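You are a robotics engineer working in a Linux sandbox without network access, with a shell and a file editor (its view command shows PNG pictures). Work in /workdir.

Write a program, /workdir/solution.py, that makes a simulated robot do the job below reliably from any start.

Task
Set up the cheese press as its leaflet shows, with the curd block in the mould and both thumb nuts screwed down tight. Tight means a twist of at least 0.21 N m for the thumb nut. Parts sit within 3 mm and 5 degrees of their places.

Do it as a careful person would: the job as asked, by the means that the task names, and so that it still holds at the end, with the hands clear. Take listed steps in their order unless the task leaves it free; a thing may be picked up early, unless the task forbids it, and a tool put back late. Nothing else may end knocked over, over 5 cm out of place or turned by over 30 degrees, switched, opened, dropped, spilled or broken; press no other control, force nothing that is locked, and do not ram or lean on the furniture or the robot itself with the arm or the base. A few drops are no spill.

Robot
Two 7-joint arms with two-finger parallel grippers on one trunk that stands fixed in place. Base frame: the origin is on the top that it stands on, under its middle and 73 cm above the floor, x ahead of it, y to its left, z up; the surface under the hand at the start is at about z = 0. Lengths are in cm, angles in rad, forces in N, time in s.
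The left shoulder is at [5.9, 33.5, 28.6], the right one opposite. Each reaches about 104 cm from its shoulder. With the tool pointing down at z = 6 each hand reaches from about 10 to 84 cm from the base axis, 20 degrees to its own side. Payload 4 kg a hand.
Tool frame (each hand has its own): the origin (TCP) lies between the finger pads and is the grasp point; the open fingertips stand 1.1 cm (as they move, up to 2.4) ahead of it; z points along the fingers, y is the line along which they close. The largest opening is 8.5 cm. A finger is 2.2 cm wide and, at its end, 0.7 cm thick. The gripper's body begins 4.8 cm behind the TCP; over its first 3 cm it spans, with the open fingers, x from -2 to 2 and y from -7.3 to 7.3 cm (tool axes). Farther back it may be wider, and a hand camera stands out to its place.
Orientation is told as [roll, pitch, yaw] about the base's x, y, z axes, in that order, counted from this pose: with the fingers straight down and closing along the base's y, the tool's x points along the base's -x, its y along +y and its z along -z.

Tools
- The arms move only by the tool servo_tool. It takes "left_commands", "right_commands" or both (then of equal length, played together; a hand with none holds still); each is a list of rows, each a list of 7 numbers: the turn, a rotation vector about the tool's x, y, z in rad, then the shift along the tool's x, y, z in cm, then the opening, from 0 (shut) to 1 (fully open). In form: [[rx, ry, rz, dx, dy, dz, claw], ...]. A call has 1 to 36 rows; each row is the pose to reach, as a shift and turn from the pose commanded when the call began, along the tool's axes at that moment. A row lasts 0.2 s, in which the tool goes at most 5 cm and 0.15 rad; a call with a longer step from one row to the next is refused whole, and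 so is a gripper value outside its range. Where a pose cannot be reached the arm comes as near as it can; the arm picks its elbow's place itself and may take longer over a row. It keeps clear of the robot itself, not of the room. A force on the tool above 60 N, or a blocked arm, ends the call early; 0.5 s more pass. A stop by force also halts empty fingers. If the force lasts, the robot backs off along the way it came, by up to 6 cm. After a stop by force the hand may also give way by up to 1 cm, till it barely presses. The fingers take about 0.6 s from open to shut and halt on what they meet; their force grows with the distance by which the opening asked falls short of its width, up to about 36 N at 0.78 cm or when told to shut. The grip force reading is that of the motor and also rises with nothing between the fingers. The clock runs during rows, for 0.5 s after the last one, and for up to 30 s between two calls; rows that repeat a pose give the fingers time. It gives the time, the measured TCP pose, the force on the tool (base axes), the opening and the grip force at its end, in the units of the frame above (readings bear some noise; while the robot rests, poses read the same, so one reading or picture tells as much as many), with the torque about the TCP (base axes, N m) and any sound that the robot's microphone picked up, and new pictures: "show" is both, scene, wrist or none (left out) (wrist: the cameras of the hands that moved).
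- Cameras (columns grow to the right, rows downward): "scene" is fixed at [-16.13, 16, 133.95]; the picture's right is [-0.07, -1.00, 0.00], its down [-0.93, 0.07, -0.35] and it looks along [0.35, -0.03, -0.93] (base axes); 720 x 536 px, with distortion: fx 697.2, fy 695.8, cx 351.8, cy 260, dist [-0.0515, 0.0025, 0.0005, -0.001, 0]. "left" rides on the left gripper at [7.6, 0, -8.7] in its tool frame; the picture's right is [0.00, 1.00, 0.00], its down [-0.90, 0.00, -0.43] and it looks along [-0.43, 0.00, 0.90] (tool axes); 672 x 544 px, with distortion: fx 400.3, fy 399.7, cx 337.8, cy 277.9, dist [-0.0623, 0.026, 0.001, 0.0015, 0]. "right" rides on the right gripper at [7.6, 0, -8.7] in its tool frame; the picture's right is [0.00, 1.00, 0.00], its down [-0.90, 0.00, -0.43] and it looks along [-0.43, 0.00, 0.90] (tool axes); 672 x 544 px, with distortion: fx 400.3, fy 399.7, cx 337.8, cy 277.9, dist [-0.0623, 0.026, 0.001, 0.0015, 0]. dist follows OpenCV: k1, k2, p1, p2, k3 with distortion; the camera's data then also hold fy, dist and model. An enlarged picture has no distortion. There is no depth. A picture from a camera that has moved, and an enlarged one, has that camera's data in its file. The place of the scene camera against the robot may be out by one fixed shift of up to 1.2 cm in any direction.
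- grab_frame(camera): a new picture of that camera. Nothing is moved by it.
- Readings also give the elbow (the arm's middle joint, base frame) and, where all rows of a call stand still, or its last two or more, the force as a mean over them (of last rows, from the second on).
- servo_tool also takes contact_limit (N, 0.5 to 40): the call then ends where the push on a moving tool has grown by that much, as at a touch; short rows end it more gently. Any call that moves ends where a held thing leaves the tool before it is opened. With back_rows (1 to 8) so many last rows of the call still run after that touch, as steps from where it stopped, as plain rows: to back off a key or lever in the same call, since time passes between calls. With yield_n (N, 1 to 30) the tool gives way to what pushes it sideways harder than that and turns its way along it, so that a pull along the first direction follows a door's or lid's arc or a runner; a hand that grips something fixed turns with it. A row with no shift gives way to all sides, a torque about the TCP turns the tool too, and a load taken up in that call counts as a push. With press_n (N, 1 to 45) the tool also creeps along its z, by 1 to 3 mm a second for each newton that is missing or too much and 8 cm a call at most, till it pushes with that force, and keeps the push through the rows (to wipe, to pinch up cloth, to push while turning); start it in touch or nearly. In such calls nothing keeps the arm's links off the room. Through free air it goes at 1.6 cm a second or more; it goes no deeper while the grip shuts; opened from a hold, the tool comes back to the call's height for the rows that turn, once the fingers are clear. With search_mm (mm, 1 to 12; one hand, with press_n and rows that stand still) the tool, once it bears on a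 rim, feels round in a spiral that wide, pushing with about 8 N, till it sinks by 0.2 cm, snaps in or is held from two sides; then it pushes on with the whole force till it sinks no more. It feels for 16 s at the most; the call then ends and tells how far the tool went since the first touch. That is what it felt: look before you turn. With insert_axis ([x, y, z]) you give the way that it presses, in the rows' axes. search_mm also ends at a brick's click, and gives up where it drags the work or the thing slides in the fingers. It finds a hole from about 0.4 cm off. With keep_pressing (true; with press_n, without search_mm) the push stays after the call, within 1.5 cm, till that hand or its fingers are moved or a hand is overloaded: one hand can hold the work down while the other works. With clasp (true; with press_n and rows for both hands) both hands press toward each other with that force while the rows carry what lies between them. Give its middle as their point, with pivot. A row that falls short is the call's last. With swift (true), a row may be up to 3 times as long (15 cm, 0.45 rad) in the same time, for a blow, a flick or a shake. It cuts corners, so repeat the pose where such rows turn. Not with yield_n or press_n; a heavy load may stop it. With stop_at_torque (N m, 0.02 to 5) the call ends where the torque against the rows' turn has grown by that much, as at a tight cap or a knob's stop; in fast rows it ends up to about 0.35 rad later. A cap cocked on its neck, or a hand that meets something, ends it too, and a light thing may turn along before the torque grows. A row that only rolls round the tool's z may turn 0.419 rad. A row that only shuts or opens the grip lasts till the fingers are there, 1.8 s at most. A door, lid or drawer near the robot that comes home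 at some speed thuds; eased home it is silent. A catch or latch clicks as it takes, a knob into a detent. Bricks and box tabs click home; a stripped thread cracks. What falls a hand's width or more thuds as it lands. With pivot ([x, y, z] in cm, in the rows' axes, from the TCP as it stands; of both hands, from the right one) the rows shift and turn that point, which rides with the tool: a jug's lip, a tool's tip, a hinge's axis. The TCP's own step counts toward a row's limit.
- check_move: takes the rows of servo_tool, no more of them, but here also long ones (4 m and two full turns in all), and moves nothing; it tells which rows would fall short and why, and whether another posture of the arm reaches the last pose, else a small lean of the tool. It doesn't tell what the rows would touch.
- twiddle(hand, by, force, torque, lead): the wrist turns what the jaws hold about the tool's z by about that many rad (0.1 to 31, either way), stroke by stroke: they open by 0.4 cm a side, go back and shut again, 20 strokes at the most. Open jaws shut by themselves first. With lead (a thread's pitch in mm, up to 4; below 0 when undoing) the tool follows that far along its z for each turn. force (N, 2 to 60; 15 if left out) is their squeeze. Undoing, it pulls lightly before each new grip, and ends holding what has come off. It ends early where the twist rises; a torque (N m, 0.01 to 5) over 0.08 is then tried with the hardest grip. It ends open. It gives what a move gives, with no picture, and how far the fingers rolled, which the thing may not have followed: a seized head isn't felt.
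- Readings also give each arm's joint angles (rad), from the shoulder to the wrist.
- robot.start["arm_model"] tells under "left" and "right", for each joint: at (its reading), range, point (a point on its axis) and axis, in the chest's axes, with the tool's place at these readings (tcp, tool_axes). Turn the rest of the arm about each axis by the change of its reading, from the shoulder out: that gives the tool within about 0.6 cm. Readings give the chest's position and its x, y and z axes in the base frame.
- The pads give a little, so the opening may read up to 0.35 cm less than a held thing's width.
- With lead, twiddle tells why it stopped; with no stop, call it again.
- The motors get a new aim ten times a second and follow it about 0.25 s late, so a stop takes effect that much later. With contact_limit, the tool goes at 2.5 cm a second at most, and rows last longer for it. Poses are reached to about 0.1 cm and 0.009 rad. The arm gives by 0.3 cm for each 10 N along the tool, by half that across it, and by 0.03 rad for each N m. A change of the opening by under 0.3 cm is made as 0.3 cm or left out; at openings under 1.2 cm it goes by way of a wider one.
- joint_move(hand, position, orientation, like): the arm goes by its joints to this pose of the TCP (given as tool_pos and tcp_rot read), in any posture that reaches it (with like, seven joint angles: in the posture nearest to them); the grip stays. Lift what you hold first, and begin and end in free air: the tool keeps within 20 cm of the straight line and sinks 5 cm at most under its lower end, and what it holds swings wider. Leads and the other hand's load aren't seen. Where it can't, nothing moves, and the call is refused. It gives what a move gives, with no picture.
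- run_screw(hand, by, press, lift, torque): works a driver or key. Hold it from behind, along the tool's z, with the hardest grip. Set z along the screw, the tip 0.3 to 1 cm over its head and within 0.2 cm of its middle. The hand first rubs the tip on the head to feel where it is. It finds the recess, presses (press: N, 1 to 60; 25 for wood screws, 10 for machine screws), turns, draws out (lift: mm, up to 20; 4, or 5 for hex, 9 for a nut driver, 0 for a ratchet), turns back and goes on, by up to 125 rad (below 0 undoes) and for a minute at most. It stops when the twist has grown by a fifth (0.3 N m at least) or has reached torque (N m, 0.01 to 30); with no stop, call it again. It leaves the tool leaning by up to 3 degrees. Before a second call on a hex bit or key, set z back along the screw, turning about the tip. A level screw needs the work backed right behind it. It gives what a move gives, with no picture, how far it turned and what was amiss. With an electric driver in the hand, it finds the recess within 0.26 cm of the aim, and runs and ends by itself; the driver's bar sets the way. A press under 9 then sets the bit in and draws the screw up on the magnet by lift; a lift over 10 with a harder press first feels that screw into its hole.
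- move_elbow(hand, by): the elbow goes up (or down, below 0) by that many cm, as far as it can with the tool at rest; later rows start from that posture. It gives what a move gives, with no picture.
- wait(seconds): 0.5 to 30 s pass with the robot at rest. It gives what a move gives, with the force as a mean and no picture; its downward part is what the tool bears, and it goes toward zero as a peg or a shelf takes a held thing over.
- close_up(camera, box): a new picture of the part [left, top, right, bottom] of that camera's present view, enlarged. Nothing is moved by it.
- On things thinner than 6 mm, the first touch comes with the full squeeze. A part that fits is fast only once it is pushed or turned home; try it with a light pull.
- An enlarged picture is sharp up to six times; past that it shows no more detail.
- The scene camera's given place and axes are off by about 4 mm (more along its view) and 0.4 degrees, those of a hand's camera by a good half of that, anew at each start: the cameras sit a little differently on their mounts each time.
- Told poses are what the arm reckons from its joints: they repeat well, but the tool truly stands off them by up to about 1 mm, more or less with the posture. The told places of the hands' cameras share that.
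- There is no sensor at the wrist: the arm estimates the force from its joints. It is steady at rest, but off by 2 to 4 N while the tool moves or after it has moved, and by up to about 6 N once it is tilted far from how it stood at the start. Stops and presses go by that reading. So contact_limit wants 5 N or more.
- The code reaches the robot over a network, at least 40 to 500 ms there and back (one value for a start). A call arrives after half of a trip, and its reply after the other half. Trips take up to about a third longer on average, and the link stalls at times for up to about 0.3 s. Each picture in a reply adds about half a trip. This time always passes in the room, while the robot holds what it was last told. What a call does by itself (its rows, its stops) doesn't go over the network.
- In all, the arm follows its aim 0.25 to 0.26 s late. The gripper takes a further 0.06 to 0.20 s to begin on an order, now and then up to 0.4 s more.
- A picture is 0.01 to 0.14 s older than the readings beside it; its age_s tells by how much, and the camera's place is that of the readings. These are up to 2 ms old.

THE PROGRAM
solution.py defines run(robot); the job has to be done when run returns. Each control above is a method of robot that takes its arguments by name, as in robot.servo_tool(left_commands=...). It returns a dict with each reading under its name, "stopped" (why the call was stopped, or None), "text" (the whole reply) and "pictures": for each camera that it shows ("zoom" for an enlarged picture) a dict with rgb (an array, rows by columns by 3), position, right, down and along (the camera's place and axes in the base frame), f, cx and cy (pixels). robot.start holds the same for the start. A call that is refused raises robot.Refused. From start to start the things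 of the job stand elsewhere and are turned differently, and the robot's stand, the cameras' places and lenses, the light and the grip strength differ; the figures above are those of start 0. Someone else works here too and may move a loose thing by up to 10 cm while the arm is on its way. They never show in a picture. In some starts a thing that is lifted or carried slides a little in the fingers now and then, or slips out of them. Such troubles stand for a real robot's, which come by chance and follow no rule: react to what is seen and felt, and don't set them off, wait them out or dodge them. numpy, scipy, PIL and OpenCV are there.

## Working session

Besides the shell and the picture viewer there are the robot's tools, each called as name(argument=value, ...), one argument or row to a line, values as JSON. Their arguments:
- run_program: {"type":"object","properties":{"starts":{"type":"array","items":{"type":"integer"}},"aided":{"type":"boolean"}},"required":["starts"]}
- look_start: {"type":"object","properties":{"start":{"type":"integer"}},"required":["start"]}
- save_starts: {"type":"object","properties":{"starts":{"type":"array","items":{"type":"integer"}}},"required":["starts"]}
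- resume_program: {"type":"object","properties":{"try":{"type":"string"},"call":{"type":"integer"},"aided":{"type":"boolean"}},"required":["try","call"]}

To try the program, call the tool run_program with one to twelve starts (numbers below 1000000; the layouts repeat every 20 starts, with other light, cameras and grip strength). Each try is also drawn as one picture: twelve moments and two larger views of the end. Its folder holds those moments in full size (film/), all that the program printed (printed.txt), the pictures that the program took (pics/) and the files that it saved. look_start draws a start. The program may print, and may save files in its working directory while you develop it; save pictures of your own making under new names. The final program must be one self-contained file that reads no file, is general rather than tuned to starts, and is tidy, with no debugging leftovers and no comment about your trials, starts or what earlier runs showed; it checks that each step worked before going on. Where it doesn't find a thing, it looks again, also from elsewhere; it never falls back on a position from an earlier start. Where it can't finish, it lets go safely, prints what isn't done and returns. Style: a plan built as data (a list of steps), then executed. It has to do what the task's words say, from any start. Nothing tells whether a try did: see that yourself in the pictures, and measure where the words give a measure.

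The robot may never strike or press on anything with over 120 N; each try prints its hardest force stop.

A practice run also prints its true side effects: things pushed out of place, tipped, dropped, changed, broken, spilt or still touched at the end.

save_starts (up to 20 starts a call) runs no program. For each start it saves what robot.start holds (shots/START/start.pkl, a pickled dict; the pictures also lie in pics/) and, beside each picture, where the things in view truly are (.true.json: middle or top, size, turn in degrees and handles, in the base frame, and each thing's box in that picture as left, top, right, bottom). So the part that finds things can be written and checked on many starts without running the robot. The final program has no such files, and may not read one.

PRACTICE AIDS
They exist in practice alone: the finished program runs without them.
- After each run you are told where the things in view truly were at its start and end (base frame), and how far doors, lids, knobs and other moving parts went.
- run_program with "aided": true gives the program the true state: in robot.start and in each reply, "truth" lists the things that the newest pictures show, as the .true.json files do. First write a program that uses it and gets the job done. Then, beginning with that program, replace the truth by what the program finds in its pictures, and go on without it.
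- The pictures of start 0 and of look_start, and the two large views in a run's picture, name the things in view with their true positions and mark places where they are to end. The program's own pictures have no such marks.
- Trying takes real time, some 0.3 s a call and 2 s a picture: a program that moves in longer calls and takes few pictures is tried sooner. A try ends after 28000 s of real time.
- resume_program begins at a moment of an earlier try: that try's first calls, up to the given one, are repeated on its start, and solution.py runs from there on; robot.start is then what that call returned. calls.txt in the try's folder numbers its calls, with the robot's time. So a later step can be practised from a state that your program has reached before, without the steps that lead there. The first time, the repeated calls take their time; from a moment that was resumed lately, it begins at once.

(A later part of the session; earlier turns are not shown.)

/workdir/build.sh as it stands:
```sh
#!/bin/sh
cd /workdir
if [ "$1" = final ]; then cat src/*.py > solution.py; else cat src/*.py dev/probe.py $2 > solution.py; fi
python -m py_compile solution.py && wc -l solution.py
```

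run_program(
  starts=[304,305,306,307,308,309,310,311,312,313,314,315],
)

```text
start 304: the program ran to its end; ended at 1520 s after 423 calls; force stops 0; side effects: none; picture: runs/050_start304/film.png
truly, at the start (base frame, cm): whey dish middle [39.5, 29.0, 1.9], turned -90.0 degrees; draining stand middle [23.1, 34.8, 2.2], turned 168.0 degrees; cheese mould middle [42.3, -9.5, 3.8], turned -147.0 degrees; curd block middle [39.1, -18.2, 3.0], turned -166.0 degrees; mould lid middle [31.5, -6.5, 2.4], turned -90.0 degrees; pressing block middle [29.6, -14.3, 3.0], turned 104.0 degrees; cross bar middle [20.5, 9.0, 3.0], turned -90.0 degrees; spacer collar middle [25.1, -8.8, 1.6], turned 171.0 degrees; spacer collar middle [19.1, -10.7, 1.6], turned -57.0 degrees; thumb nut middle [12.5, -11.7, 0.8], turned 102.0 degrees; thumb nut middle [14.7, -17.2, 1.0], turned 22.0 degrees; lid middle [61.5, -33.0, 16.7], turned -90.0 degrees; cheese press leaflet middle [59.5, 9.0, 13.3], turned -90.0 degrees; cheese press base middle [35.5, 9.0, 10.3], turned -90.0 degrees; glass storage jar middle [61.5, -33.0, 8.2], turned -90.0 degrees; teal t-shirt middle [33.8, -36.0, 3.2], its own corners (two of the hem, then the upper outer ends) [[25.9, -36.5, 0.1], [33.1, -35.7, 0.1], [38.7, -45.9, 0.1], [28.3, -28.4, 0.1]], the middle of its top edge [42.2, -38.3, 0.5], 20% lying open
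truly, at the end (base frame, cm): whey dish middle [35.5, 9.0, 4.8], turned -74.0 degrees; draining stand middle [35.5, 9.1, 5.5], turned 138.0 degrees; cheese mould middle [35.6, 9.0, 7.6], turned -147.0 degrees; mould lid middle [35.5, 9.0, 10.2], turned -45.0 degrees; pressing block middle [35.5, 9.1, 12.4], turned -137.0 degrees; cross bar middle [35.5, 9.0, 15.2], turned -91.0 degrees; spacer collar middle [35.4, 1.8, 16.7], turned -173.0 degrees; spacer collar middle [35.5, 16.3, 16.6], turned -7.0 degrees; thumb nut middle [35.5, 16.2, 17.9], turned -136.0 degrees; thumb nut middle [35.5, 1.8, 18.0], turned -29.0 degrees; teal t-shirt middle [33.8, -36.0, 3.2], its own corners (two of the hem, then the upper outer ends) [[25.9, -36.5, 0.1], [33.1, -35.7, 0.1], [38.7, -45.9, 0.1], [28.3, -28.4, 0.1]], the middle of its top edge [42.2, -38.3, 0.5], 20% lying open; red napkin middle [31.5, 59.8, 1.7], its own corners [[29.4, 70.2, 0.1], [22.1, 58.6, 0.5], [30.6, 45.4, 2.6], [41.7, 65.4, 0.1]], 35% lying open; lid middle [61.5, -33.0, 16.7], turned -90.0 degrees; lid middle [61.5, 51.0, 16.7], turned -90.0 degrees; lid middle [61.5, 66.0, 16.7], turned -90.0 degrees; glass storage jar middle [61.5, -33.0, 8.2], turned -90.0 degrees
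curd block into the mould: the right hand was stopped: stopped in row 2 (right hand): the held thing left the tool; the commanded pose is now the measured one
The cheese press is set up and both thumb nuts are tight.

start 305: the program ran to its end; ended at 1575 s after 425 calls; force stops 0; side effects: none; picture: runs/050_start305/film.png
truly, at the start (base frame, cm): whey dish middle [39.5, 29.0, 1.9], turned -90.0 degrees; draining stand middle [21.9, 31.0, 2.2], turned -90.0 degrees; cheese mould middle [40.5, -6.5, 3.8], turned -90.0 degrees; curd block middle [36.2, -17.6, 3.0], turned 123.0 degrees; mould lid middle [31.5, -6.5, 2.4], turned -90.0 degrees; pressing block middle [52.6, -15.6, 1.9], turned 95.0 degrees; cross bar middle [20.5, 9.0, 3.0], turned -90.0 degrees; spacer collar middle [22.6, -6.1, 1.6], turned 162.0 degrees; spacer collar middle [24.5, -11.5, 1.6], turned -90.0 degrees; thumb nut middle [11.8, -11.3, 0.8], turned 7.0 degrees; thumb nut middle [14.2, -21.1, 0.9], turned -6.0 degrees; lid middle [61.5, -33.0, 16.7], turned -90.0 degrees; cheese press leaflet middle [59.5, 9.0, 13.3], turned -90.0 degrees; cheese press base middle [35.5, 9.0, 10.3], turned -90.0 degrees; teal t-shirt middle [33.8, -36.0, 3.2], its own corners (two of the hem, then the upper outer ends) [[25.9, -36.5, 0.1], [33.1, -35.7, 0.1], [38.7, -45.9, 0.1], [28.3, -28.4, 0.1]], the middle of its top edge [42.2, -38.3, 0.5], 20% lying open; blue work board middle [32.0, 9.0, 1.1], turned -90.0 degrees
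truly, at the end (base frame, cm): whey dish middle [35.5, 9.0, 4.8], turned -75.0 degrees; draining stand middle [35.5, 9.1, 5.5], turned 146.0 degrees; cheese mould middle [35.5, 9.0, 7.6], turned -79.0 degrees; mould lid middle [35.5, 9.1, 10.2], turned -44.0 degrees; pressing block middle [35.5, 9.1, 12.4], turned 124.0 degrees; cross bar middle [35.5, 9.0, 15.2], turned -90.0 degrees; spacer collar middle [35.4, 1.8, 16.7], turned 175.0 degrees; spacer collar middle [35.5, 16.2, 16.6], turned -60.0 degrees; thumb nut middle [35.5, 1.8, 18.0], turned -7.0 degrees; thumb nut middle [35.5, 16.2, 17.9], turned 63.0 degrees; teal t-shirt middle [33.8, -36.0, 3.2], its own corners (two of the hem, then the upper outer ends) [[25.9, -36.5, 0.1], [33.1, -35.7, 0.1], [38.7, -45.9, 0.1], [28.3, -28.4, 0.1]], the middle of its top edge [42.2, -38.3, 0.5], 20% lying open; red napkin middle [31.5, 59.8, 1.7], its own corners [[29.4, 70.2, 0.1], [22.1, 58.6, 0.5], [30.6, 45.4, 2.6], [41.7, 65.4, 0.1]], 35% lying open; lid middle [61.5, -33.0, 16.7], turned -90.0 degrees; lid middle [61.5, 51.0, 16.7], turned -90.0 degrees; lid middle [61.5, 66.0, 16.7], turned -90.0 degrees; glass storage jar middle [61.5, -33.0, 8.2], turned -90.0 degrees
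pressing block over the lid's knob: the pressing block has slipped
The cheese press is set up and both thumb nuts are tight.

start 306: the program ran to its end; ended at 1502 s after 441 calls; force stops 0; side effects: none; picture: runs/050_start306/film.png
truly, at the start (base frame, cm): whey dish middle [46.7, 41.9, 1.9], turned 1.0 degrees; draining stand middle [29.8, 53.3, 2.2], turned 29.0 degrees; cheese mould middle [44.4, 6.3, 3.8], turned -170.0 degrees; curd block middle [51.2, -4.7, 3.0], turned 17.0 degrees; mould lid middle [36.5, 8.5, 2.4], turned -90.0 degrees; pressing block middle [40.4, -1.5, 3.0], turned 134.0 degrees; cross bar middle [25.5, 24.0, 3.0], turned -90.0 degrees; spacer collar middle [23.8, 10.4, 1.6], turned 25.0 degrees; spacer collar middle [29.5, 3.5, 1.6], turned -90.0 degrees; thumb nut middle [24.2, 4.0, 1.8], turned -90.0 degrees; thumb nut middle [16.7, 2.1, 0.8], turned -138.0 degrees; lid middle [66.5, 66.0, 16.7], turned -90.0 degrees; glass storage jar middle [66.5, 66.0, 8.2], turned -90.0 degrees; red napkin middle [36.5, 74.8, 1.7], its own corners [[34.4, 85.2, 0.1], [27.2, 73.5, 0.5], [35.6, 60.4, 2.6], [46.7, 80.4, 0.1]], 35% lying open; lid middle [66.5, 81.0, 16.7], turned -90.0 degrees; cheese press base middle [40.5, 24.0, 10.3], turned -90.0 degrees
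truly, at the end (base frame, cm): whey dish middle [40.6, 24.0, 4.8], turned -74.0 degrees; draining stand middle [40.6, 24.1, 5.5], turned -76.0 degrees; cheese mould middle [40.5, 24.1, 7.6], turned -170.0 degrees; mould lid middle [40.6, 24.0, 10.2], turned -150.0 degrees; pressing block middle [40.5, 24.0, 12.4], turned 133.0 degrees; cross bar middle [40.4, 24.0, 15.2], turned -90.0 degrees; spacer collar middle [40.5, 16.8, 16.7], turned -53.0 degrees; spacer collar middle [40.6, 31.3, 16.6], turned -102.0 degrees; thumb nut middle [40.5, 16.8, 18.0], turned -60.0 degrees; thumb nut middle [40.5, 31.2, 17.9], turned 177.0 degrees; teal t-shirt middle [38.8, -21.1, 3.2], its own corners (two of the hem, then the upper outer ends) [[30.9, -21.5, 0.1], [38.1, -20.7, 0.1], [43.7, -30.9, 0.1], [33.3, -13.4, 0.1]], the middle of its top edge [47.2, -23.3, 0.5], 20% lying open; red napkin middle [36.5, 74.8, 1.7], its own corners [[34.4, 85.2, 0.1], [27.2, 73.5, 0.5], [35.6, 60.4, 2.6], [46.7, 80.4, 0.1]], 35% lying open; lid middle [66.5, 66.0, 16.7], turned -90.0 degrees
collar onto a rod: the left hand was stopped: stopped in row 8 (left hand): the held thing left the tool; the commanded pose is now the measured one
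The cheese press is set up and both thumb nuts are tight.

start 307: the program ran to its end; ended at 1434 s after 389 calls; force stops 0; side effects: none; picture: runs/050_start307/film.png
truly, at the start (base frame, cm): whey dish middle [47.7, 29.6, 1.9], turned -10.0 degrees; draining stand middle [28.5, 33.0, 2.2], turned -108.0 degrees; cheese mould middle [45.5, -6.5, 3.8], turned -90.0 degrees; curd block middle [34.6, -19.6, 3.0], turned -12.0 degrees; mould lid middle [36.5, -6.5, 2.4], turned -90.0 degrees; pressing block middle [56.8, -20.4, 1.9], turned 78.0 degrees; cross bar middle [25.5, 9.0, 3.0], turned -90.0 degrees; spacer collar middle [31.3, -5.5, 1.6], turned -94.0 degrees; spacer collar middle [29.5, -11.5, 1.6], turned -90.0 degrees; thumb nut middle [24.2, -11.0, 1.8], turned -90.0 degrees; thumb nut middle [17.4, -17.9, 0.8], turned -117.0 degrees; cheese press base middle [40.5, 9.0, 10.3], turned -90.0 degrees; lid middle [66.5, -33.0, 16.7], turned -90.0 degrees; blue work board middle [37.0, 9.0, 1.1], turned -90.0 degrees; cheese press leaflet middle [64.5, 9.0, 13.3], turned -90.0 degrees; teal t-shirt middle [38.8, -36.0, 3.2], its own corners (two of the hem, then the upper outer ends) [[30.9, -36.5, 0.1], [38.1, -35.7, 0.1], [43.7, -45.9, 0.1], [33.3, -28.4, 0.1]], the middle of its top edge [47.2, -38.3, 0.5], 20% lying open
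truly, at the end (base frame, cm): whey dish middle [40.6, 9.1, 4.8], turned -41.0 degrees; draining stand middle [40.6, 9.0, 5.5], turned -123.0 degrees; cheese mould middle [40.5, 9.0, 7.6], turned -82.0 degrees; mould lid middle [40.5, 9.0, 10.2], turned -73.0 degrees; pressing block middle [40.5, 9.0, 12.4], turned 165.0 degrees; cross bar middle [40.4, 9.0, 15.2], turned -90.0 degrees; spacer collar middle [40.6, 1.9, 16.7], turned -119.0 degrees; spacer collar middle [40.5, 16.3, 16.6], turned 38.0 degrees; thumb nut middle [40.5, 1.8, 18.0], turned -60.0 degrees; thumb nut middle [40.5, 16.2, 17.9], turned -10.0 degrees; teal t-shirt middle [38.8, -36.0, 3.2], its own corners (two of the hem, then the upper outer ends) [[30.9, -36.5, 0.1], [38.1, -35.7, 0.1], [43.7, -45.9, 0.1], [33.3, -28.4, 0.1]], the middle of its top edge [47.2, -38.3, 0.5], 20% lying open; red napkin middle [36.5, 59.8, 1.7], its own corners [[34.4, 70.2, 0.1], [27.1, 58.6, 0.5], [35.6, 45.4, 2.6], [46.7, 65.4, 0.1]], 35% lying open; lid middle [66.5, 51.0, 16.7], turned -90.0 degrees
The cheese press is set up and both thumb nuts are tight.

start 308: the program ran to its end; ended at 1409 s after 388 calls; force stops 0; side effects: none; picture: runs/050_start308/film.png
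truly, at the start (base frame, cm): whey dish middle [44.5, 34.0, 1.9], turned -90.0 degrees; draining stand middle [22.8, 35.9, 2.2], turned -33.0 degrees; cheese mould middle [48.3, -6.8, 3.8], turned -146.0 degrees; curd block middle [43.4, -16.4, 3.0], turned 116.0 degrees; mould lid middle [37.3, -1.6, 2.4], turned -63.0 degrees; pressing block middle [34.3, -16.1, 3.0], turned -62.0 degrees; cross bar middle [25.5, 14.0, 3.0], turned -90.0 degrees; spacer collar middle [30.1, 10.5, 1.6], turned -130.0 degrees; spacer collar middle [29.5, -6.5, 1.6], turned -90.0 degrees; thumb nut middle [16.1, -5.0, 0.8], turned -2.0 degrees; thumb nut middle [26.9, -12.6, 1.8], turned 30.0 degrees; lid middle [66.5, -28.0, 16.7], turned -90.0 degrees; teal t-shirt middle [38.8, -31.0, 3.2], its own corners (two of the hem, then the upper outer ends) [[30.9, -31.5, 0.1], [38.1, -30.7, 0.1], [43.7, -40.9, 0.1], [33.3, -23.4, 0.1]], the middle of its top edge [47.2, -33.3, 0.5], 20% lying open; cheese press base middle [40.5, 14.0, 10.3], turned -90.0 degrees; glass storage jar middle [66.5, -28.0, 8.2], turned -90.0 degrees; cheese press leaflet middle [64.5, 14.0, 13.3], turned -90.0 degrees
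truly, at the end (base frame, cm): whey dish middle [40.6, 13.9, 4.8], turned -90.0 degrees; draining stand middle [40.6, 14.0, 5.5], turned -108.0 degrees; cheese mould middle [40.7, 13.9, 7.6], turned -146.0 degrees; mould lid middle [40.6, 14.0, 10.2], turned 57.0 degrees; pressing block middle [40.6, 14.1, 12.4], turned 72.0 degrees; cross bar middle [40.5, 14.0, 15.2], turned -90.0 degrees; spacer collar middle [40.4, 6.8, 16.7], turned -133.0 degrees; spacer collar middle [40.6, 21.3, 16.6], turned -41.0 degrees; thumb nut middle [40.5, 6.8, 18.0], turned 43.0 degrees; thumb nut middle [40.5, 21.2, 17.9], turned -169.0 degrees; teal t-shirt middle [38.8, -31.0, 3.2], its own corners (two of the hem, then the upper outer ends) [[30.9, -31.5, 0.1], [38.1, -30.7, 0.1], [43.7, -40.9, 0.1], [33.3, -23.4, 0.1]], the middle of its top edge [47.2, -33.3, 0.5], 20% lying open; red napkin middle [36.5, 64.8, 1.7], its own corners [[34.4, 75.2, 0.1], [27.1, 63.6, 0.5], [35.6, 50.4, 2.6], [46.7, 70.4, 0.1]], 35% lying open
The cheese press is set up and both thumb nuts are tight.

start 309: the program ran to its end; ended at 1499 s after 408 calls; force stops 0; side effects: none; picture: runs/050_start309/film.png
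truly, at the start (base frame, cm): whey dish middle [43.0, 43.4, 1.9], turned -173.0 degrees; draining stand middle [30.8, 47.2, 2.2], turned 11.0 degrees; cheese mould middle [49.6, 8.8, 3.8], turned 179.0 degrees; curd block middle [48.3, -0.3, 3.0], turned 34.0 degrees; mould lid middle [37.9, 7.0, 2.4], turned 77.0 degrees; pressing block middle [35.3, -2.9, 3.0], turned -123.0 degrees; cross bar middle [25.5, 24.0, 3.0], turned -90.0 degrees; spacer collar middle [21.5, 9.7, 1.6], turned -123.0 degrees; spacer collar middle [29.5, 3.5, 1.6], turned -90.0 degrees; thumb nut middle [24.2, 4.0, 1.8], turned -90.0 degrees; thumb nut middle [27.2, -7.5, 1.8], turned 178.0 degrees; lid middle [66.5, 66.0, 16.7], turned -90.0 degrees; teal t-shirt middle [38.8, -21.1, 3.2], its own corners (two of the hem, then the upper outer ends) [[30.9, -21.5, 0.1], [38.1, -20.7, 0.1], [43.7, -30.9, 0.1], [33.3, -13.4, 0.1]], the middle of its top edge [47.2, -23.3, 0.5], 20% lying open; lid middle [66.5, -18.0, 16.7], turned -90.0 degrees; cheese press leaflet middle [64.5, 24.0, 13.3], turned -90.0 degrees; cheese press base middle [40.5, 24.0, 10.3], turned -90.0 degrees
truly, at the end (base frame, cm): whey dish middle [40.4, 24.0, 4.8], turned 171.0 degrees; draining stand middle [40.5, 24.0, 5.5], turned -49.0 degrees; cheese mould middle [40.5, 23.9, 7.6], turned 163.0 degrees; mould lid middle [40.5, 24.0, 10.2], turned 49.0 degrees; pressing block middle [40.6, 23.9, 12.4], turned -108.0 degrees; cross bar middle [40.4, 24.1, 15.2], turned -90.0 degrees; spacer collar middle [40.4, 16.9, 16.7], turned 146.0 degrees; spacer collar middle [40.5, 31.3, 16.6], turned -45.0 degrees; thumb nut middle [40.5, 31.2, 17.9], turned 77.0 degrees; thumb nut middle [40.5, 16.8, 18.0],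 turned -107.0 degrees; teal t-shirt middle [38.8, -21.1, 3.2], its own corners (two of the hem, then the upper outer ends) [[30.9, -21.5, 0.1], [38.1, -20.7, 0.1], [43.7, -30.9, 0.1], [33.3, -13.4, 0.1]], the middle of its top edge [47.2, -23.3, 0.5], 20% lying open; red napkin middle [36.5, 74.8, 1.7], its own corners [[34.4, 85.2, 0.1], [27.2, 73.5, 0.5], [35.6, 60.4, 2.6], [46.7, 80.4, 0.1]], 35% lying open; lid middle [66.5, -33.0, 16.7], turned -90.0 degrees; lid middle [66.5, 66.0, 16.7], turned -90.0 degrees
lid onto the curd: the lid is not between the fingers
The cheese press is set up and both thumb nuts are tight.

start 310: the program ran to its end; ended at 1447 s after 407 calls; force stops 0; side effects: none; picture: runs/050_start310/film.png
truly, at the start (base frame, cm): whey dish middle [42.2, 44.1, 1.9], turned 101.0 degrees; draining stand middle [21.9, 44.9, 2.2], turned -100.0 degrees; cheese mould middle [47.1, 8.6, 3.8], turned -7.0 degrees; curd block middle [48.2, -2.4, 3.0], turned -66.0 degrees; mould lid middle [36.5, 8.5, 2.4], turned -90.0 degrees; pressing block middle [36.8, -5.1, 3.0], turned -90.0 degrees; cross bar middle [25.5, 24.0, 3.0], turned -90.0 degrees; spacer collar middle [12.0, 11.7, 0.6], turned -90.0 degrees; spacer collar middle [23.7, 2.8, 1.6], turned -21.0 degrees; thumb nut middle [16.9, 3.0, 0.8], turned 83.0 degrees; thumb nut middle [25.5, -6.9, 1.8], turned 31.0 degrees; cheese press base middle [40.5, 24.0, 10.3], turned -90.0 degrees; cheese press leaflet middle [64.5, 24.0, 13.3], turned -90.0 degrees; blue work board middle [37.0, 24.0, 1.1], turned -90.0 degrees; lid middle [66.5, 66.0, 16.7], turned -90.0 degrees; teal t-shirt middle [38.8, -21.0, 3.2], its own corners (two of the hem, then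 the upper outer ends) [[30.9, -21.5, 0.1], [38.1, -20.7, 0.1], [43.7, -30.9, 0.1], [33.3, -13.4, 0.1]], the middle of its top edge [47.2, -23.3, 0.5], 20% lying open
truly, at the end (base frame, cm): whey dish middle [40.5, 24.1, 4.8], turned 85.0 degrees; draining stand middle [40.5, 24.0, 5.5], turned 170.0 degrees; cheese mould middle [40.5, 24.0, 7.6], turned 9.0 degrees; mould lid middle [40.6, 24.0, 10.2], turned -75.0 degrees; pressing block middle [40.6, 24.1, 12.4], turned -61.0 degrees; cross bar middle [40.4, 24.0, 15.2], turned -90.0 degrees; spacer collar middle [40.5, 16.9, 16.7], turned 167.0 degrees; spacer collar middle [40.5, 31.2, 16.6], turned -68.0 degrees; thumb nut middle [40.5, 31.2, 17.9], turned -122.0 degrees; thumb nut middle [40.5, 16.8, 18.0], turned 76.0 degrees; teal t-shirt middle [38.8, -21.0, 3.2], its own corners (two of the hem, then the upper outer ends) [[30.9, -21.5, 0.1], [38.1, -20.7, 0.1], [43.7, -30.9, 0.1], [33.3, -13.4, 0.1]], the middle of its top edge [47.2, -23.3, 0.5], 20% lying open; red napkin middle [36.5, 74.8, 1.7], its own corners [[34.4, 85.2, 0.1], [27.1, 73.6, 0.5], [35.6, 60.4, 2.6], [46.7, 80.4, 0.1]], 35% lying open
mould into the stand: the mould is not between the fingers
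The cheese press is set up and both thumb nuts are tight.

start 311: the program ran to its end; ended at 1394 s after 373 calls; force stops 0; side effects: none; picture: runs/050_start311/film.png
truly, at the start (base frame, cm): whey dish middle [34.6, 32.8, 1.9], turned -94.0 degrees; draining stand middle [21.5, 34.4, 2.2], turned -171.0 degrees; cheese mould middle [40.5, -1.5, 3.8], turned -90.0 degrees; curd block middle [49.6, -14.8, 2.7], turned -64.0 degrees; mould lid middle [45.7, 9.0, 2.4], turned -88.0 degrees; pressing block middle [41.5, -11.9, 3.0], turned -44.0 degrees; cross bar middle [20.5, 14.0, 3.0], turned -90.0 degrees; spacer collar middle [10.0, 2.6, 0.6], turned 160.0 degrees; spacer collar middle [25.4, -7.3, 1.6], turned 86.0 degrees; thumb nut middle [16.1, -6.4, 1.8], turned 50.0 degrees; thumb nut middle [12.9, -21.3, 0.8], turned 15.0 degrees; lid middle [61.5, 56.0, 16.7], turned -90.0 degrees; lid middle [61.5, -28.0, 16.7], turned -90.0 degrees; cheese press leaflet middle [59.5, 14.0, 13.3], turned -90.0 degrees; glass storage jar middle [61.5, 56.0, 8.2], turned -90.0 degrees; glass storage jar middle [61.5, -28.0, 8.2], turned -90.0 degrees
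truly, at the end (base frame, cm): whey dish middle [35.5, 13.9, 4.8], turned -154.0 degrees; draining stand middle [35.4, 14.0, 5.5], turned 160.0 degrees; cheese mould middle [35.5, 14.0, 7.6], turned -90.0 degrees; mould lid middle [35.5, 14.1, 10.2], turned -148.0 degrees; pressing block middle [35.6, 14.1, 12.4], turned -14.0 degrees; cross bar middle [35.4, 13.9, 15.2], turned -90.0 degrees; spacer collar middle [35.5, 21.1, 16.6], turned 127.0 degrees; spacer collar middle [35.5, 6.8, 16.7], turned 120.0 degrees; thumb nut middle [35.5, 6.8, 18.0], turned 80.0 degrees; thumb nut middle [35.5, 21.2, 17.9], turned 12.0 degrees; teal t-shirt middle [33.8, -31.1, 3.2], its own corners (two of the hem, then the upper outer ends) [[25.9, -31.5, 0.1], [33.1, -30.7, 0.1], [38.7, -40.9, 0.1], [28.3, -23.4, 0.1]], the middle of its top edge [42.2, -33.3, 0.5], 20% lying open; red napkin middle [31.5, 64.8, 1.7], its own corners [[29.4, 75.2, 0.1], [22.2, 63.5, 0.5], [30.6, 50.4, 2.6], [41.7, 70.4, 0.1]], 35% lying open; lid middle [61.5, 56.0, 16.7], turned -90.0 degrees; lid middle [61.5, -28.0, 16.7], turned -90.0 degrees; lid middle [61.5, 71.0, 16.7], turned -90.0 degrees; glass storage jar middle [61.5, 56.0, 8.2], turned -90.0 degrees
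The cheese press is set up and both thumb nuts are tight.

start 312: the program ran to its end; ended at 1377 s after 377 calls; force stops 0; side effects: none; picture: runs/050_start312/film.png
truly, at the start (base frame, cm): whey dish middle [44.5, 34.0, 1.9], turned -90.0 degrees; draining stand middle [28.6, 39.7, 2.2], turned 114.0 degrees; cheese mould middle [47.1, -3.0, 3.8], turned 89.0 degrees; curd block middle [44.0, -16.0, 3.0], turned -123.0 degrees; mould lid middle [38.9, -4.0, 2.4], turned -134.0 degrees; pressing block middle [35.1, -16.2, 3.0], turned -25.0 degrees; cross bar middle [25.5, 14.0, 3.0], turned -90.0 degrees; spacer collar middle [30.6, 7.1, 1.6], turned -48.0 degrees; spacer collar middle [31.4, -6.6, 1.6], turned -5.0 degrees; thumb nut middle [24.2, -6.0, 1.8], turned -90.0 degrees; cheese press leaflet middle [64.5, 14.0, 13.3], turned -90.0 degrees; cheese press base middle [40.5, 14.0, 10.3], turned -90.0 degrees; blue work board middle [37.0, 14.0, 1.1], turned -90.0 degrees; lid middle [66.5, -28.0, 16.7], turned -90.0 degrees; teal t-shirt middle [38.8, -31.1, 3.2], its own corners (two of the hem, then the upper outer ends) [[30.9, -31.5, 0.1], [38.1, -30.7, 0.1], [43.7, -40.9, 0.1], [33.3, -23.4, 0.1]], the middle of its top edge [47.2, -33.3, 0.5], 20% lying open; glass storage jar middle [66.5, -28.0, 8.2], turned -90.0 degrees
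truly, at the end (base frame, cm): whey dish middle [40.4, 14.0, 4.8], turned -91.0 degrees; draining stand middle [40.5, 14.0, 5.5], turned 40.0 degrees; cheese mould middle [40.5, 14.0, 7.6], turned 89.0 degrees; mould lid middle [40.4, 13.9, 10.2], turned -104.0 degrees; pressing block middle [40.5, 13.9, 12.4], turned 110.0 degrees; cross bar middle [40.4, 14.1, 15.2], turned -90.0 degrees; spacer collar middle [40.5, 6.7, 16.7], turned -149.0 degrees; spacer collar middle [40.4, 21.2, 16.6], turned 42.0 degrees; thumb nut middle [40.5, 6.8, 18.0], turned -60.0 degrees; thumb nut middle [40.5, 21.2, 17.9], turned -154.0 degrees; teal t-shirt middle [38.8, -31.1, 3.2], its own corners (two of the hem, then the upper outer ends) [[30.9, -31.5, 0.1], [38.1, -30.7, 0.1], [43.7, -40.9, 0.1], [33.3, -23.4, 0.1]], the middle of its top edge [47.2, -33.3, 0.5], 20% lying open; red napkin middle [36.5, 64.8, 1.7], its own corners [[34.4, 75.2, 0.1], [27.2, 63.5, 0.5], [35.6, 50.4, 2.6], [46.7, 70.4, 0.1]], 35% lying open; lid middle [66.5, 56.0, 16.7], turned -90.0 degrees; lid middle [66.5, -43.0, 16.7], turned -90.0 degrees; lid middle [66.5, -28.0, 16.7], turned -90.0 degrees
The cheese press is set up and both thumb nuts are tight.

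start 313: the program ran to its end; ended at 1390 s after 377 calls; force stops 0; side effects: none; picture: runs/050_start313/film.png
truly, at the start (base frame, cm): whey dish middle [44.9, 46.5, 1.9], turned 82.0 degrees; draining stand middle [30.1, 52.9, 2.2], turned 124.0 degrees; cheese mould middle [46.8, 9.1, 3.8], turned 156.0 degrees; curd block middle [46.9, -4.4, 3.0], turned -60.0 degrees; mould lid middle [38.1, 5.9, 2.4], turned -76.0 degrees; pressing block middle [33.3, -1.8, 3.0], turned -169.0 degrees; cross bar middle [25.5, 24.0, 3.0], turned -90.0 degrees; spacer collar middle [15.6, 15.0, 0.6], turned 58.0 degrees; spacer collar middle [29.5, 3.5, 1.6], turned -90.0 degrees; thumb nut middle [17.6, 3.9, 0.8], turned -113.0 degrees; thumb nut middle [27.4, -5.1, 1.8], turned -157.0 degrees; lid middle [66.5, 66.0, 16.7], turned -90.0 degrees; glass storage jar middle [66.5, 66.0, 8.2], turned -90.0 degrees; red napkin middle [36.5, 74.8, 1.7], its own corners [[34.4, 85.2, 0.1], [27.2, 73.5, 0.5], [35.6, 60.4, 2.6], [46.7, 80.4, 0.1]], 35% lying open; lid middle [66.5, 81.0, 16.7], turned -90.0 degrees; teal t-shirt middle [38.8, -21.1, 3.2], its own corners (two of the hem, then the upper outer ends) [[30.9, -21.5, 0.1], [38.1, -20.7, 0.1], [43.7, -30.9, 0.1], [33.3, -13.4, 0.1]], the middle of its top edge [47.2, -23.3, 0.5], 20% lying open
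truly, at the end (base frame, cm): whey dish middle [40.5, 23.9, 4.8], turned 23.0 degrees; draining stand middle [40.5, 24.0, 5.5], turned -42.0 degrees; cheese mould middle [40.6, 24.1, 7.6], turned 141.0 degrees; mould lid middle [40.5, 24.1, 10.2], turned -76.0 degrees; pressing block middle [40.5, 24.1, 12.4], turned -169.0 degrees; cross bar middle [40.4, 24.0, 15.2], turned -90.0 degrees; spacer collar middle [40.5, 16.8, 16.7], turned -33.0 degrees; spacer collar middle [40.4, 31.2, 16.6], turned -46.0 degrees; thumb nut middle [40.5, 16.8, 18.0], turned 140.0 degrees; thumb nut middle [40.5, 31.2, 17.9], turned 34.0 degrees; teal t-shirt middle [38.8, -21.1, 3.2], its own corners (two of the hem, then the upper outer ends) [[30.9, -21.5, 0.1], [38.1, -20.7, 0.1], [43.7, -30.9, 0.1], [33.3, -13.4, 0.1]], the middle of its top edge [47.2, -23.3, 0.5], 20% lying open; red napkin middle [36.5, 74.8, 1.7], its own corners [[34.4, 85.2, 0.1], [27.2, 73.5, 0.5], [35.6, 60.4, 2.6], [46.7, 80.4, 0.1]], 35% lying open; lid middle [66.5, 66.0, 16.7], turned -90.0 degrees
The cheese press is set up and both thumb nuts are tight.

start 314: the program ran to its end; ended at 1332 s after 448 calls; force stops 0; side effects: none; picture: runs/050_start314/film.png
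truly, at the start (base frame, cm): whey dish middle [36.8, 31.4, 1.9], turned -176.0 degrees; draining stand middle [19.7, 29.6, 2.2], turned 123.0 degrees; cheese mould middle [41.0, -9.5, 3.8], turned -102.0 degrees; curd block middle [39.0, -20.6, 3.0], turned -180.0 degrees; mould lid middle [28.1, -5.6, 2.4], turned 12.0 degrees; pressing block middle [31.0, -14.0, 3.0], turned 81.0 degrees; cross bar middle [20.5, 9.0, 3.0], turned -90.0 degrees; spacer collar middle [9.4, -3.2, 0.6], turned 33.0 degrees; spacer collar middle [13.0, -11.2, 0.6], turned 73.0 degrees; thumb nut middle [19.2, -11.0, 1.8], turned -90.0 degrees; thumb nut middle [16.2, -19.6, 1.8], turned 154.0 degrees; lid middle [61.5, -33.0, 16.7], turned -90.0 degrees; glass storage jar middle [61.5, -33.0, 8.2], turned -90.0 degrees; lid middle [61.5, -48.0, 16.7], turned -90.0 degrees; cheese press leaflet middle [59.5, 9.0, 13.3], turned -90.0 degrees; cheese press base middle [35.5, 9.0, 10.3], turned -90.0 degrees
truly, at the end (base frame, cm): whey dish middle [35.5, 9.0, 4.9], turned -177.0 degrees; draining stand middle [35.5, 9.0, 5.6], turned 48.0 degrees; cheese mould middle [35.5, 9.1, 7.7], turned -82.0 degrees; mould lid middle [35.5, 9.1, 10.3], turned 151.0 degrees; pressing block middle [35.4, 9.0, 12.5], turned -157.0 degrees; cross bar middle [27.0, 9.1, 1.8], turned -90.0 degrees; spacer collar middle [9.4, -3.2, 0.6], turned 33.0 degrees; spacer collar middle [13.0, -11.2, 0.6], turned 73.0 degrees; thumb nut middle [19.2, -11.0, 1.8], turned -90.0 degrees; thumb nut middle [16.2, -19.6, 1.8], turned 154.0 degrees; teal t-shirt middle [33.8, -36.0, 3.2], its own corners (two of the hem, then the upper outer ends) [[25.9, -36.5, 0.1], [33.1, -35.7, 0.1], [38.7, -45.9, 0.1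], [28.3, -28.4, 0.1]], the middle of its top edge [42.2, -38.3, 0.5], 20% lying open; red napkin middle [31.5, 59.8, 1.7], its own corners [[29.4, 70.2, 0.1], [22.1, 58.6, 0.5], [30.6, 45.4, 2.6], [41.7, 65.4, 0.1]], 35% lying open; lid middle [61.5, -33.0, 16.7], turned -90.0 degrees; lid middle [61.5, 51.0, 16.7], turned -90.0 degrees; lid middle [61.5, 66.0, 16.7], turned -90.0 degrees; lid middle [61.5, -48.0, 16.7], turned -90.0 degrees
cross bar over the rods: the right hand was stopped: stopped in row 10 (right hand): the held thing left the tool; the commanded pose is now the measured one
cross bar over the rods: no hand can take the cross bar where it lies
cross bar over the rods: no hand can take the cross bar where it lies
cross bar over the rods: no hand can take the cross bar where it lies
cross bar over the rods: no hand can take the cross bar where it lies
cross bar over the rods: no hand can take the cross bar where it lies
cross bar over the rods: no hand can take the cross bar where it lies
cross bar over the rods: no hand can take the cross bar where it lies
cross bar over the rods: no hand can take the cross bar where it lies
cross bar over the rods: no hand can take the cross bar where it lies
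cross bar over the rods: no hand can take the cross bar where it lies
cross bar over the rods: no hand can take the cross bar where it lies
Stopped: 12 tries failed. Not done: cross bar over the rods; collar onto a rod; collar onto a rod; thumb nut onto a rod; thumb nut onto a rod; run a thumb nut down; run a thumb nut down; tighten a thumb nut; tighten a thumb nut; make sure that a thumb nut is still tight; make sure that a thumb nut is still tight; take the hands clear.

start 315: the program ran to its end; ended at 1430 s after 386 calls; force stops 0; side effects: none; picture: runs/050_start315/film.png
truly, at the start (base frame, cm): whey dish middle [44.5, 34.0, 1.9], turned -90.0 degrees; draining stand middle [30.3, 37.9, 2.2], turned -50.0 degrees; cheese mould middle [48.2, -6.2, 3.8], turned -104.0 degrees; curd block middle [55.1, -15.8, 2.6], turned 13.0 degrees; mould lid middle [36.5, -1.5, 2.4], turned -90.0 degrees; pressing block middle [47.1, -16.1, 3.0], turned 137.0 degrees; cross bar middle [25.5, 14.0, 3.0], turned -90.0 degrees; spacer collar middle [26.6, -1.0, 1.6], turned -15.0 degrees; spacer collar middle [13.8, -6.1, 0.6], turned -20.0 degrees; thumb nut middle [24.2, -6.0, 1.8], turned -90.0 degrees; thumb nut middle [19.0, -17.3, 0.8], turned 64.0 degrees; cheese press base middle [40.5, 14.0, 10.3], turned -90.0 degrees; cheese press leaflet middle [64.6, 15.5, 13.3], turned -90.0 degrees; blue work board middle [37.0, 14.0, 1.1], turned -90.0 degrees; lid middle [66.5, -28.0, 16.7], turned -90.0 degrees; lid middle [66.5, 56.0, 16.7], turned -90.0 degrees
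truly, at the end (base frame, cm): whey dish middle [40.5, 14.0, 4.8], turned -91.0 degrees; draining stand middle [40.6, 13.9, 5.5], turned -125.0 degrees; cheese mould middle [40.6, 14.0, 7.6], turned -105.0 degrees; mould lid middle [40.6, 14.0, 10.2], turned -45.0 degrees; pressing block middle [40.5, 14.0, 12.4], turned 120.0 degrees; cross bar middle [40.4, 14.0, 15.2], turned -90.0 degrees; spacer collar middle [40.4, 6.8, 16.7], turned -8.0 degrees; spacer collar middle [40.6, 21.2, 16.6], turned 41.0 degrees; thumb nut middle [40.5, 6.8, 18.0], turned -60.0 degrees; thumb nut middle [40.5, 21.2, 17.9], turned 154.0 degrees; teal t-shirt middle [38.8, -31.0, 3.2], its own corners (two of the hem, then the upper outer ends) [[30.9, -31.5, 0.1], [38.1, -30.7, 0.1], [43.7, -40.9, 0.1], [33.3, -23.4, 0.1]], the middle of its top edge [47.2, -33.3, 0.5], 20% lying open; red napkin middle [36.5, 64.8, 1.7], its own corners [[34.4, 75.2, 0.1], [27.1, 63.6, 0.5], [35.6, 50.4, 2.6], [46.7, 70.4, 0.1]], 35% lying open; lid middle [66.5, 56.0, 16.7], turned -90.0 degrees; lid middle [66.5, 71.0, 16.7], turned -90.0 degrees
The cheese press is set up and both thumb nuts are tight.
```

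View /workdir/runs/050_start314/film.png

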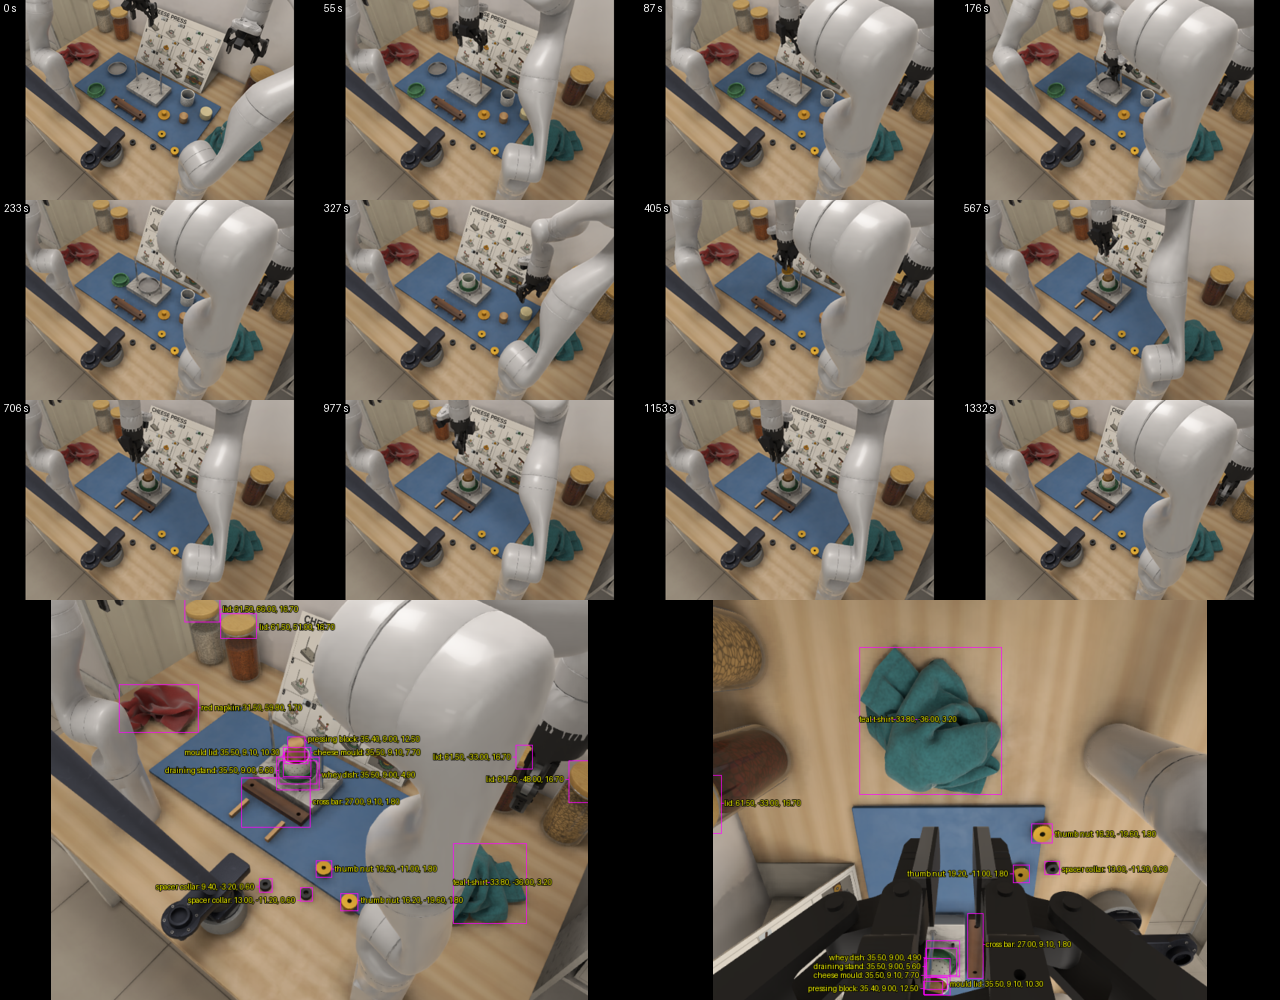

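```bash
cd /workdir && sed -n '160,215p' runs/050_start314/calls.txt | cut -c1-150; ls runs/050_start314/pics | grep png | tr '\n' ' '; cat dev/mkresume.py; cat dev/shot.py
```

```text
160 460.9 s servo_tool
161 469.1 s servo_tool
162 470.2 s servo_tool
163 470.5 s grab_frame
164 472.8 s servo_tool
165 474.0 s servo_tool
166 479.4 s servo_tool
167 481.0 s servo_tool
168 483.4 s servo_tool
169 483.7 s grab_frame
170 491.0 s servo_tool
171 492.2 s servo_tool
172 498.5 s joint_move
173 505.9 s servo_tool
174 507.1 s servo_tool
175 507.4 s grab_frame
176 513.7 s servo_tool
177 516.9 s servo_tool
178 518.2 s servo_tool
179 518.5 s grab_frame
180 520.4 s servo_tool
181 522.3 s servo_tool
182 526.0 s servo_tool
183 527.8 s servo_tool
184 529.8 s servo_tool
185 536.6 s servo_tool
186 537.8 s servo_tool
187 538.1 s grab_frame
188 543.0 s servo_tool
189 544.2 s servo_tool
190 544.5 s grab_frame
191 549.3 s servo_tool
192 550.5 s servo_tool
193 550.8 s grab_frame
194 560.6 s servo_tool
195 561.9 s servo_tool
196 562.3 s grab_frame
197 567.1 s servo_tool
198 568.3 s servo_tool
199 568.6 s grab_frame
200 573.4 s servo_tool
201 574.7 s servo_tool
202 575.0 s grab_frame
203 596.5 s servo_tool
204 603.7 s servo_tool
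205 604.9 s servo_tool
206 605.2 s grab_frame
207 610.0 s servo_tool
208 611.2 s servo_tool
209 611.5 s grab_frame
210 616.2 s servo_tool
211 617.5 s servo_tool
212 617.8 s grab_frame
213 627.8 s servo_tool
214 629.0 s servo_tool
215 629.4 s grab_frame
000_left.png 000_right.png 000_scene.png 008_left.png 010_left.png 015_right.png 017_right.png 021_right.png 025_right.png 029_right.png 037_left.png 041_left.png 045_left.png 053_left.png 058_left.png 064_left.png 071_left.png 075_left.png 080_left.png 086_left.png 097_right.png 102_right.png 108_right.png 115_right.png 118_right.png 123_right.png 128_right.png 135_right.png 139_right.png 143_right.png 149_right.png 156_right.png 162_left.png 167_left.png 173_left.png 179_left.png 185_right.png 190_right.png 195_right.png 202_right.png 209_right.png 213_right.png 222_right.png 225_right.png 228_right.png 231_right.png 235_right.png 238_right.png 243_right.png 246_right.png 249_right.png 252_right.png 255_right.png 259_right.png 265_right.png 269_right.png 272_right.png 278_right.png 282_right.png 285_right.png 292_right.png 296_right.png 299_right.png 305_right.png 308_right.png 312_right.png 319_right.png 322_right.png 326_right.png 332_right.png 335_right.png 337_right.png 345_right.png 348_right.png 351_right.png 358_right.png 361_right.png 364_right.png 371_right.png 374_right.png 378_right.png 384_right.png 387_right.png 390_right.png 398_right.png 401_right.png 404_right.png 410_right.png 413_right.png 416_right.png 424_right.png 427_right.png 430_right.png 436_right.png 440_right.png 443_right.png 450_right.png 453_right.png 456_right.png 463_right.png 466_right.png 469_right.png 476_right.png 479_right.png 482_right.png 489_right.png 492_right.png 495_right.png """mkresume.py RUN CALL : builds solution.py that carries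 on from the state at the last look up to that call"""
import sys,pickle,base64,os
run,call=sys.argv[1],int(sys.argv[2])
E=[e for e in pickle.load(open(f'/workdir/runs/{run}/events.pkl','rb')) if e['call']<=call]
e=dict(E[-1]); e['truth']=None
e['eyes']={x['side']:(x['seat'],x['cast'],x['offset']) for x in E}
e['bar']=[p for x in E for p in x['parts'] if p[0]=='cross bar'][0][1]
st=pickle.load(open('/workdir/shots/19/start.pkl','rb')); e['model']={k:st[k] for k in ('arm_model','chest position')}
open('/tmp/resume.py','w').write(f'''
import pickle,base64
_e=pickle.loads(base64.b64decode({base64.b64encode(pickle.dumps(e))!r}))
def run(robot):
    for k,v in _e['model'].items(): robot.start.setdefault(k,v)
    job=Job(robot); KN={{k.name:k for k in (BASE,*GRIPS)}}
    for a in job.arms:
        s,c,o=_e['eyes'][a.side]; a.eye=Eye(Pose(*s),c,o)
        if a.side==_e['side']: job.arm=a
    sc=job.scene=Scene(Bench(BOARD.at(Pose(*_e['board']))),Pose(*_e['parts'][0][1]))
    parts=[(Part(KN[n],Pose(*p)),s) for n,p,s in _e['parts'][1:]]
    sc.parts+=[p for p,s in parts]; sc.rests=[Body(BAR_RESTS,Pose(*_e['bar']))]
    todo=[]
    for step in PLAN[1:]:
        if step.action is Job.stack:
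            k,seat=step.arguments; c=[p for p,s in parts if s and p.kind is k and not p.seat and norm(p.pose.pos-sc.home(seat).pos)<3]
            if c: c[0].seat=seat; continue
        todo.append(step)
    job.recover()
    job.part=sc.loose(todo[0].arguments[0]) if todo[0].action is Job.stack else None
    for step in todo[:{int(sys.argv[3]) if len(sys.argv)>3 else 99}]:
        try: job.perform(step)
        except Trouble as t: print('GAVE UP',t); return job.give_up()
    print('resumed part done')
''')
os.system('/workdir/build.sh dev /tmp/resume.py')
import sys; sys.path.insert(0,'/workdir/dev')
from ev import *
# shot.py out run call... : sheet of pictures with the model drawn in
out,run=sys.argv[1:3]; calls=[int(c) for c in sys.argv[3:]]
ims=[]
for e in events('/workdir/runs/'+run):
    if e.call in calls:
        im=overlay(e.view,[p.body for p in e.parts]+[S.ROBOT_FEET],k=1,sp=0.5); cv2.putText(im,f'{e.call} {e.by}',(5,20),0,.7,(255,255,0),2); ims.append(im)
sheet(ims,out,min(3,len(ims)),560)
```

```bash
cd /workdir && cat dev/t_mc.py; cat dev/t_plan.py | head -30; grep -h "left the tool" runs/0{38,39,40,42,43,49}*/log.txt | grep TROUBLE | sed 's/.*TROUBLE in //; s/the.*row/row/; s/(.*//' | sort | uniq -c | sort -k2,2 -k4,4n | tr '\n' ';'
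```

```text
"""planner completeness: t_mc.py KIND attitude(up|down|side) n seed"""
import sys; sys.path.insert(0,'/workdir/dev')
from ev import *
import time,copy
RUNS=['039_start50','039_start51','039_start53','039_start56','039_start58','039_start59','038_start12','038_start14','038_start41','038_start48']
st=pickle.load(open(glob.glob('/workdir/shots/19/start.pkl')[0],'rb'))
class R: start=st; Refused=Exception
seats={S.COLLAR:S.Seat(15.1,S.ROD_TOP,y=7.2,drop=.2),S.NUT:S.Seat(17.05,S.ROD_TOP,y=7.2),S.BLOCK:S.Seat(9.5,10.7,S.LID,play=.05),S.LID:S.Seat(7.9,9.5,S.MOULD),S.CURD:S.Seat(3.9,9.5,S.MOULD,drop=3.),S.MOULD:S.Seat(3.9,5.8,S.STAND),S.STAND:S.Seat(3.4,4.8,S.DISH),S.DISH:S.Seat(3,3.8),S.BAR:S.Seat(13.5,S.ROD_TOP)}
D=lambda x:int(round(np.degrees(x)))
def job_at(e):
    j=S.Job(R); j.scene=e.scene; sc=j.scene
    sc.rests=[S.Body(S.BAR_RESTS,S.level((sc.base.pose.pos[0]-15,sc.base.pose.pos[1],2.2)))]
    return j
def chain(j,part,seat):
    out=[]
    for n in range(6):
        try: T,direct=j.choose(part,seat)
        except S.Trouble as t: return out+['FAIL']
        a,b=T.start@T.grasp,T.target@T.grasp
        out.append(f"{T.arm.side[0]}{T.cost:.1f} {180-D(a.tilt)}>{180-D(b.tilt)} t{D(T.target.tilt)}"+' HOME'*direct+f' {T.target.pos[:2].round(0)}'*(not direct))
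        if direct: return out
        part.pose=T.target
    return out+['LOOP']
if __name__=='__main__':
    k=getattr(S,sys.argv[1]); att=sys.argv[2]; rng=np.random.default_rng(int(sys.argv[4])); fails=0; T0=time.time()
    for trial in range(int(sys.argv[3])):
        E=events('/workdir/runs/'+RUNS[rng.integers(len(RUNS))])
        loads=[i for i,e in enumerate(E) if e.load and e.load.kind is k and E[i-1].by=='take']; i=loads[rng.integers(len(loads))]
        e=E[i-1]; j=job_at(e); part=e.parts[E[i].parts.index(E[i].load)]; p0=part.middle; sc=j.scene
        ax={'up':S.UP,'down':-S.UP}.get(att,S.compass(24)[rng.integers(24)])
        while True:
            a=rng.uniform(0,6.3); u=rng.uniform(0,1)*rng.integers(2)*(att!='up')
            p=p0+(sc.base.pose.pos-p0)*u+rng.uniform(3,10)*np.array([np.cos(a),np.sin(a),0])
            pose=sc.bench.resting(k,S.level(p,part.pose.yaw+rng.uniform(-.5,.5)),ax); sk=k.at(pose).skin(.4)
            if min(b.distance(sk).min() for b in [q.body for q in e.parts if q is not part]+sc.bench.screens+sc.rests)>0.05 and np.ptp(sc.bench.floor(sk))==0: break
        part.pose=pose; t0=time.time(); out=chain(j,part,seats[k]); bad=out[-1] in('FAIL','LOOP'); fails+=bad
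        if bad or len(sys.argv)>5: print(e.run,p[:2].round(1),'base',sc.base.pose.pos[:2].round(1),ax.round(1),out,f'{time.time()-t0:.0f}s',flush=True)
    print(sys.argv[1:],'fails',fails,f'{time.time()-T0:.0f}s')
import sys,time; sys.path.insert(0,'/workdir/dev')
from data import *
S=loadsrc('abcdefg')
K=dict(dish=S.DISH,stand=S.STAND,mould=S.MOULD,curd=S.CURD,lid=S.LID,block=S.BLOCK,bar=S.BAR,collar=S.COLLAR,nut=S.NUT)
Z=dict(dish=3,stand=3.4,mould=3.9,curd=3.9,lid=7.9,block=9.5,bar=13.5,collar=15.1,nut=17.05)
class R: Refused=KeyError
for s in range(int(sys.argv[1]),20,int(sys.argv[2])):
    r=R(); r.start=pickle.load(open(f'/workdir/shots/{s}/start.pkl','rb')); link=S.Link(r); arms=[S.Arm(link,h) for h in('left','right')]
    B=S.level(basepos(s)); bench=S.Bench(S.BOARD.at(S.level(B.pos+[-3.5,0,-1]))); base=S.BASE.at(B)
    P=[]
    for n in K:
        for m,t in parts(s):
            if m!=n: continue
            k=K[n]; c=np.array(t['centre']); ax=S.UP
            if t['tilt']>80: ax=np.array([np.cos(np.radians(t['yaw']+90)),np.sin(np.radians(t['yaw']+90)),0]); ax*=np.sign(ax[0])
            elif t['tilt']>3:
                l=bench.board.pose.into(c)[:2]; j=np.argmax(np.abs(l)-(16.3,33)); o=np.eye(3)[j]*np.sign(l[j]); a=np.radians(t['tilt']); ax=S.UP*np.cos(a)+o*np.sin(a)
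            P.append([n,k,S.Pose(c-ax*k.height/2,S.turn(S.turn_between(S.UP,ax)))])
    rests=S.Body(S.BAR_RESTS,P[6][2]); out=f'{s}:'; t0=time.time()
    rods=B.out(np.array([(0,y,z) for y in S.RODS for z in np.arange(3,18.7,.6)]))
    rods=S.Body(S.BASE.solids[5:],B).skin(.7)
    for i,p in enumerate(P):
        n,k,pose=p; y=0 if i<7 else S.RODS[(i+1)%2]; seat=B@S.level((0,y,Z[n]))
        room=S.Room([S.TABLE,bench.board,*bench.screens,S.Body(S.BASE.solids[:5],B),rests]+[q[1].at(q[2]) for q in P if q is not p],bench.clutter,rods)
        T=S.plan_transfer(arms,k,pose,[seat.shifted(S.UP*(2.9 if n=='curd' else .05))],room,[])
        if T.arm:
            a,b=T.start@T.grasp,T.target@T.grasp; D=lambda x:int(round(np.degrees(x)))
            out+=f' {n[:3]} {T.arm.side[0]}{T.cost:.1f} {D(S.split_rotation(a.rot)[0])}>{D(S.split_rotation(b.rot)[0])}'+(f' L{180-D(b.tilt)}' if D(b.tilt)<178 else '')+';'
        else: out+=f' {n} NONE;'
        p[2]=seat
      2 take row 4 ;      6 take row 5 ;
```

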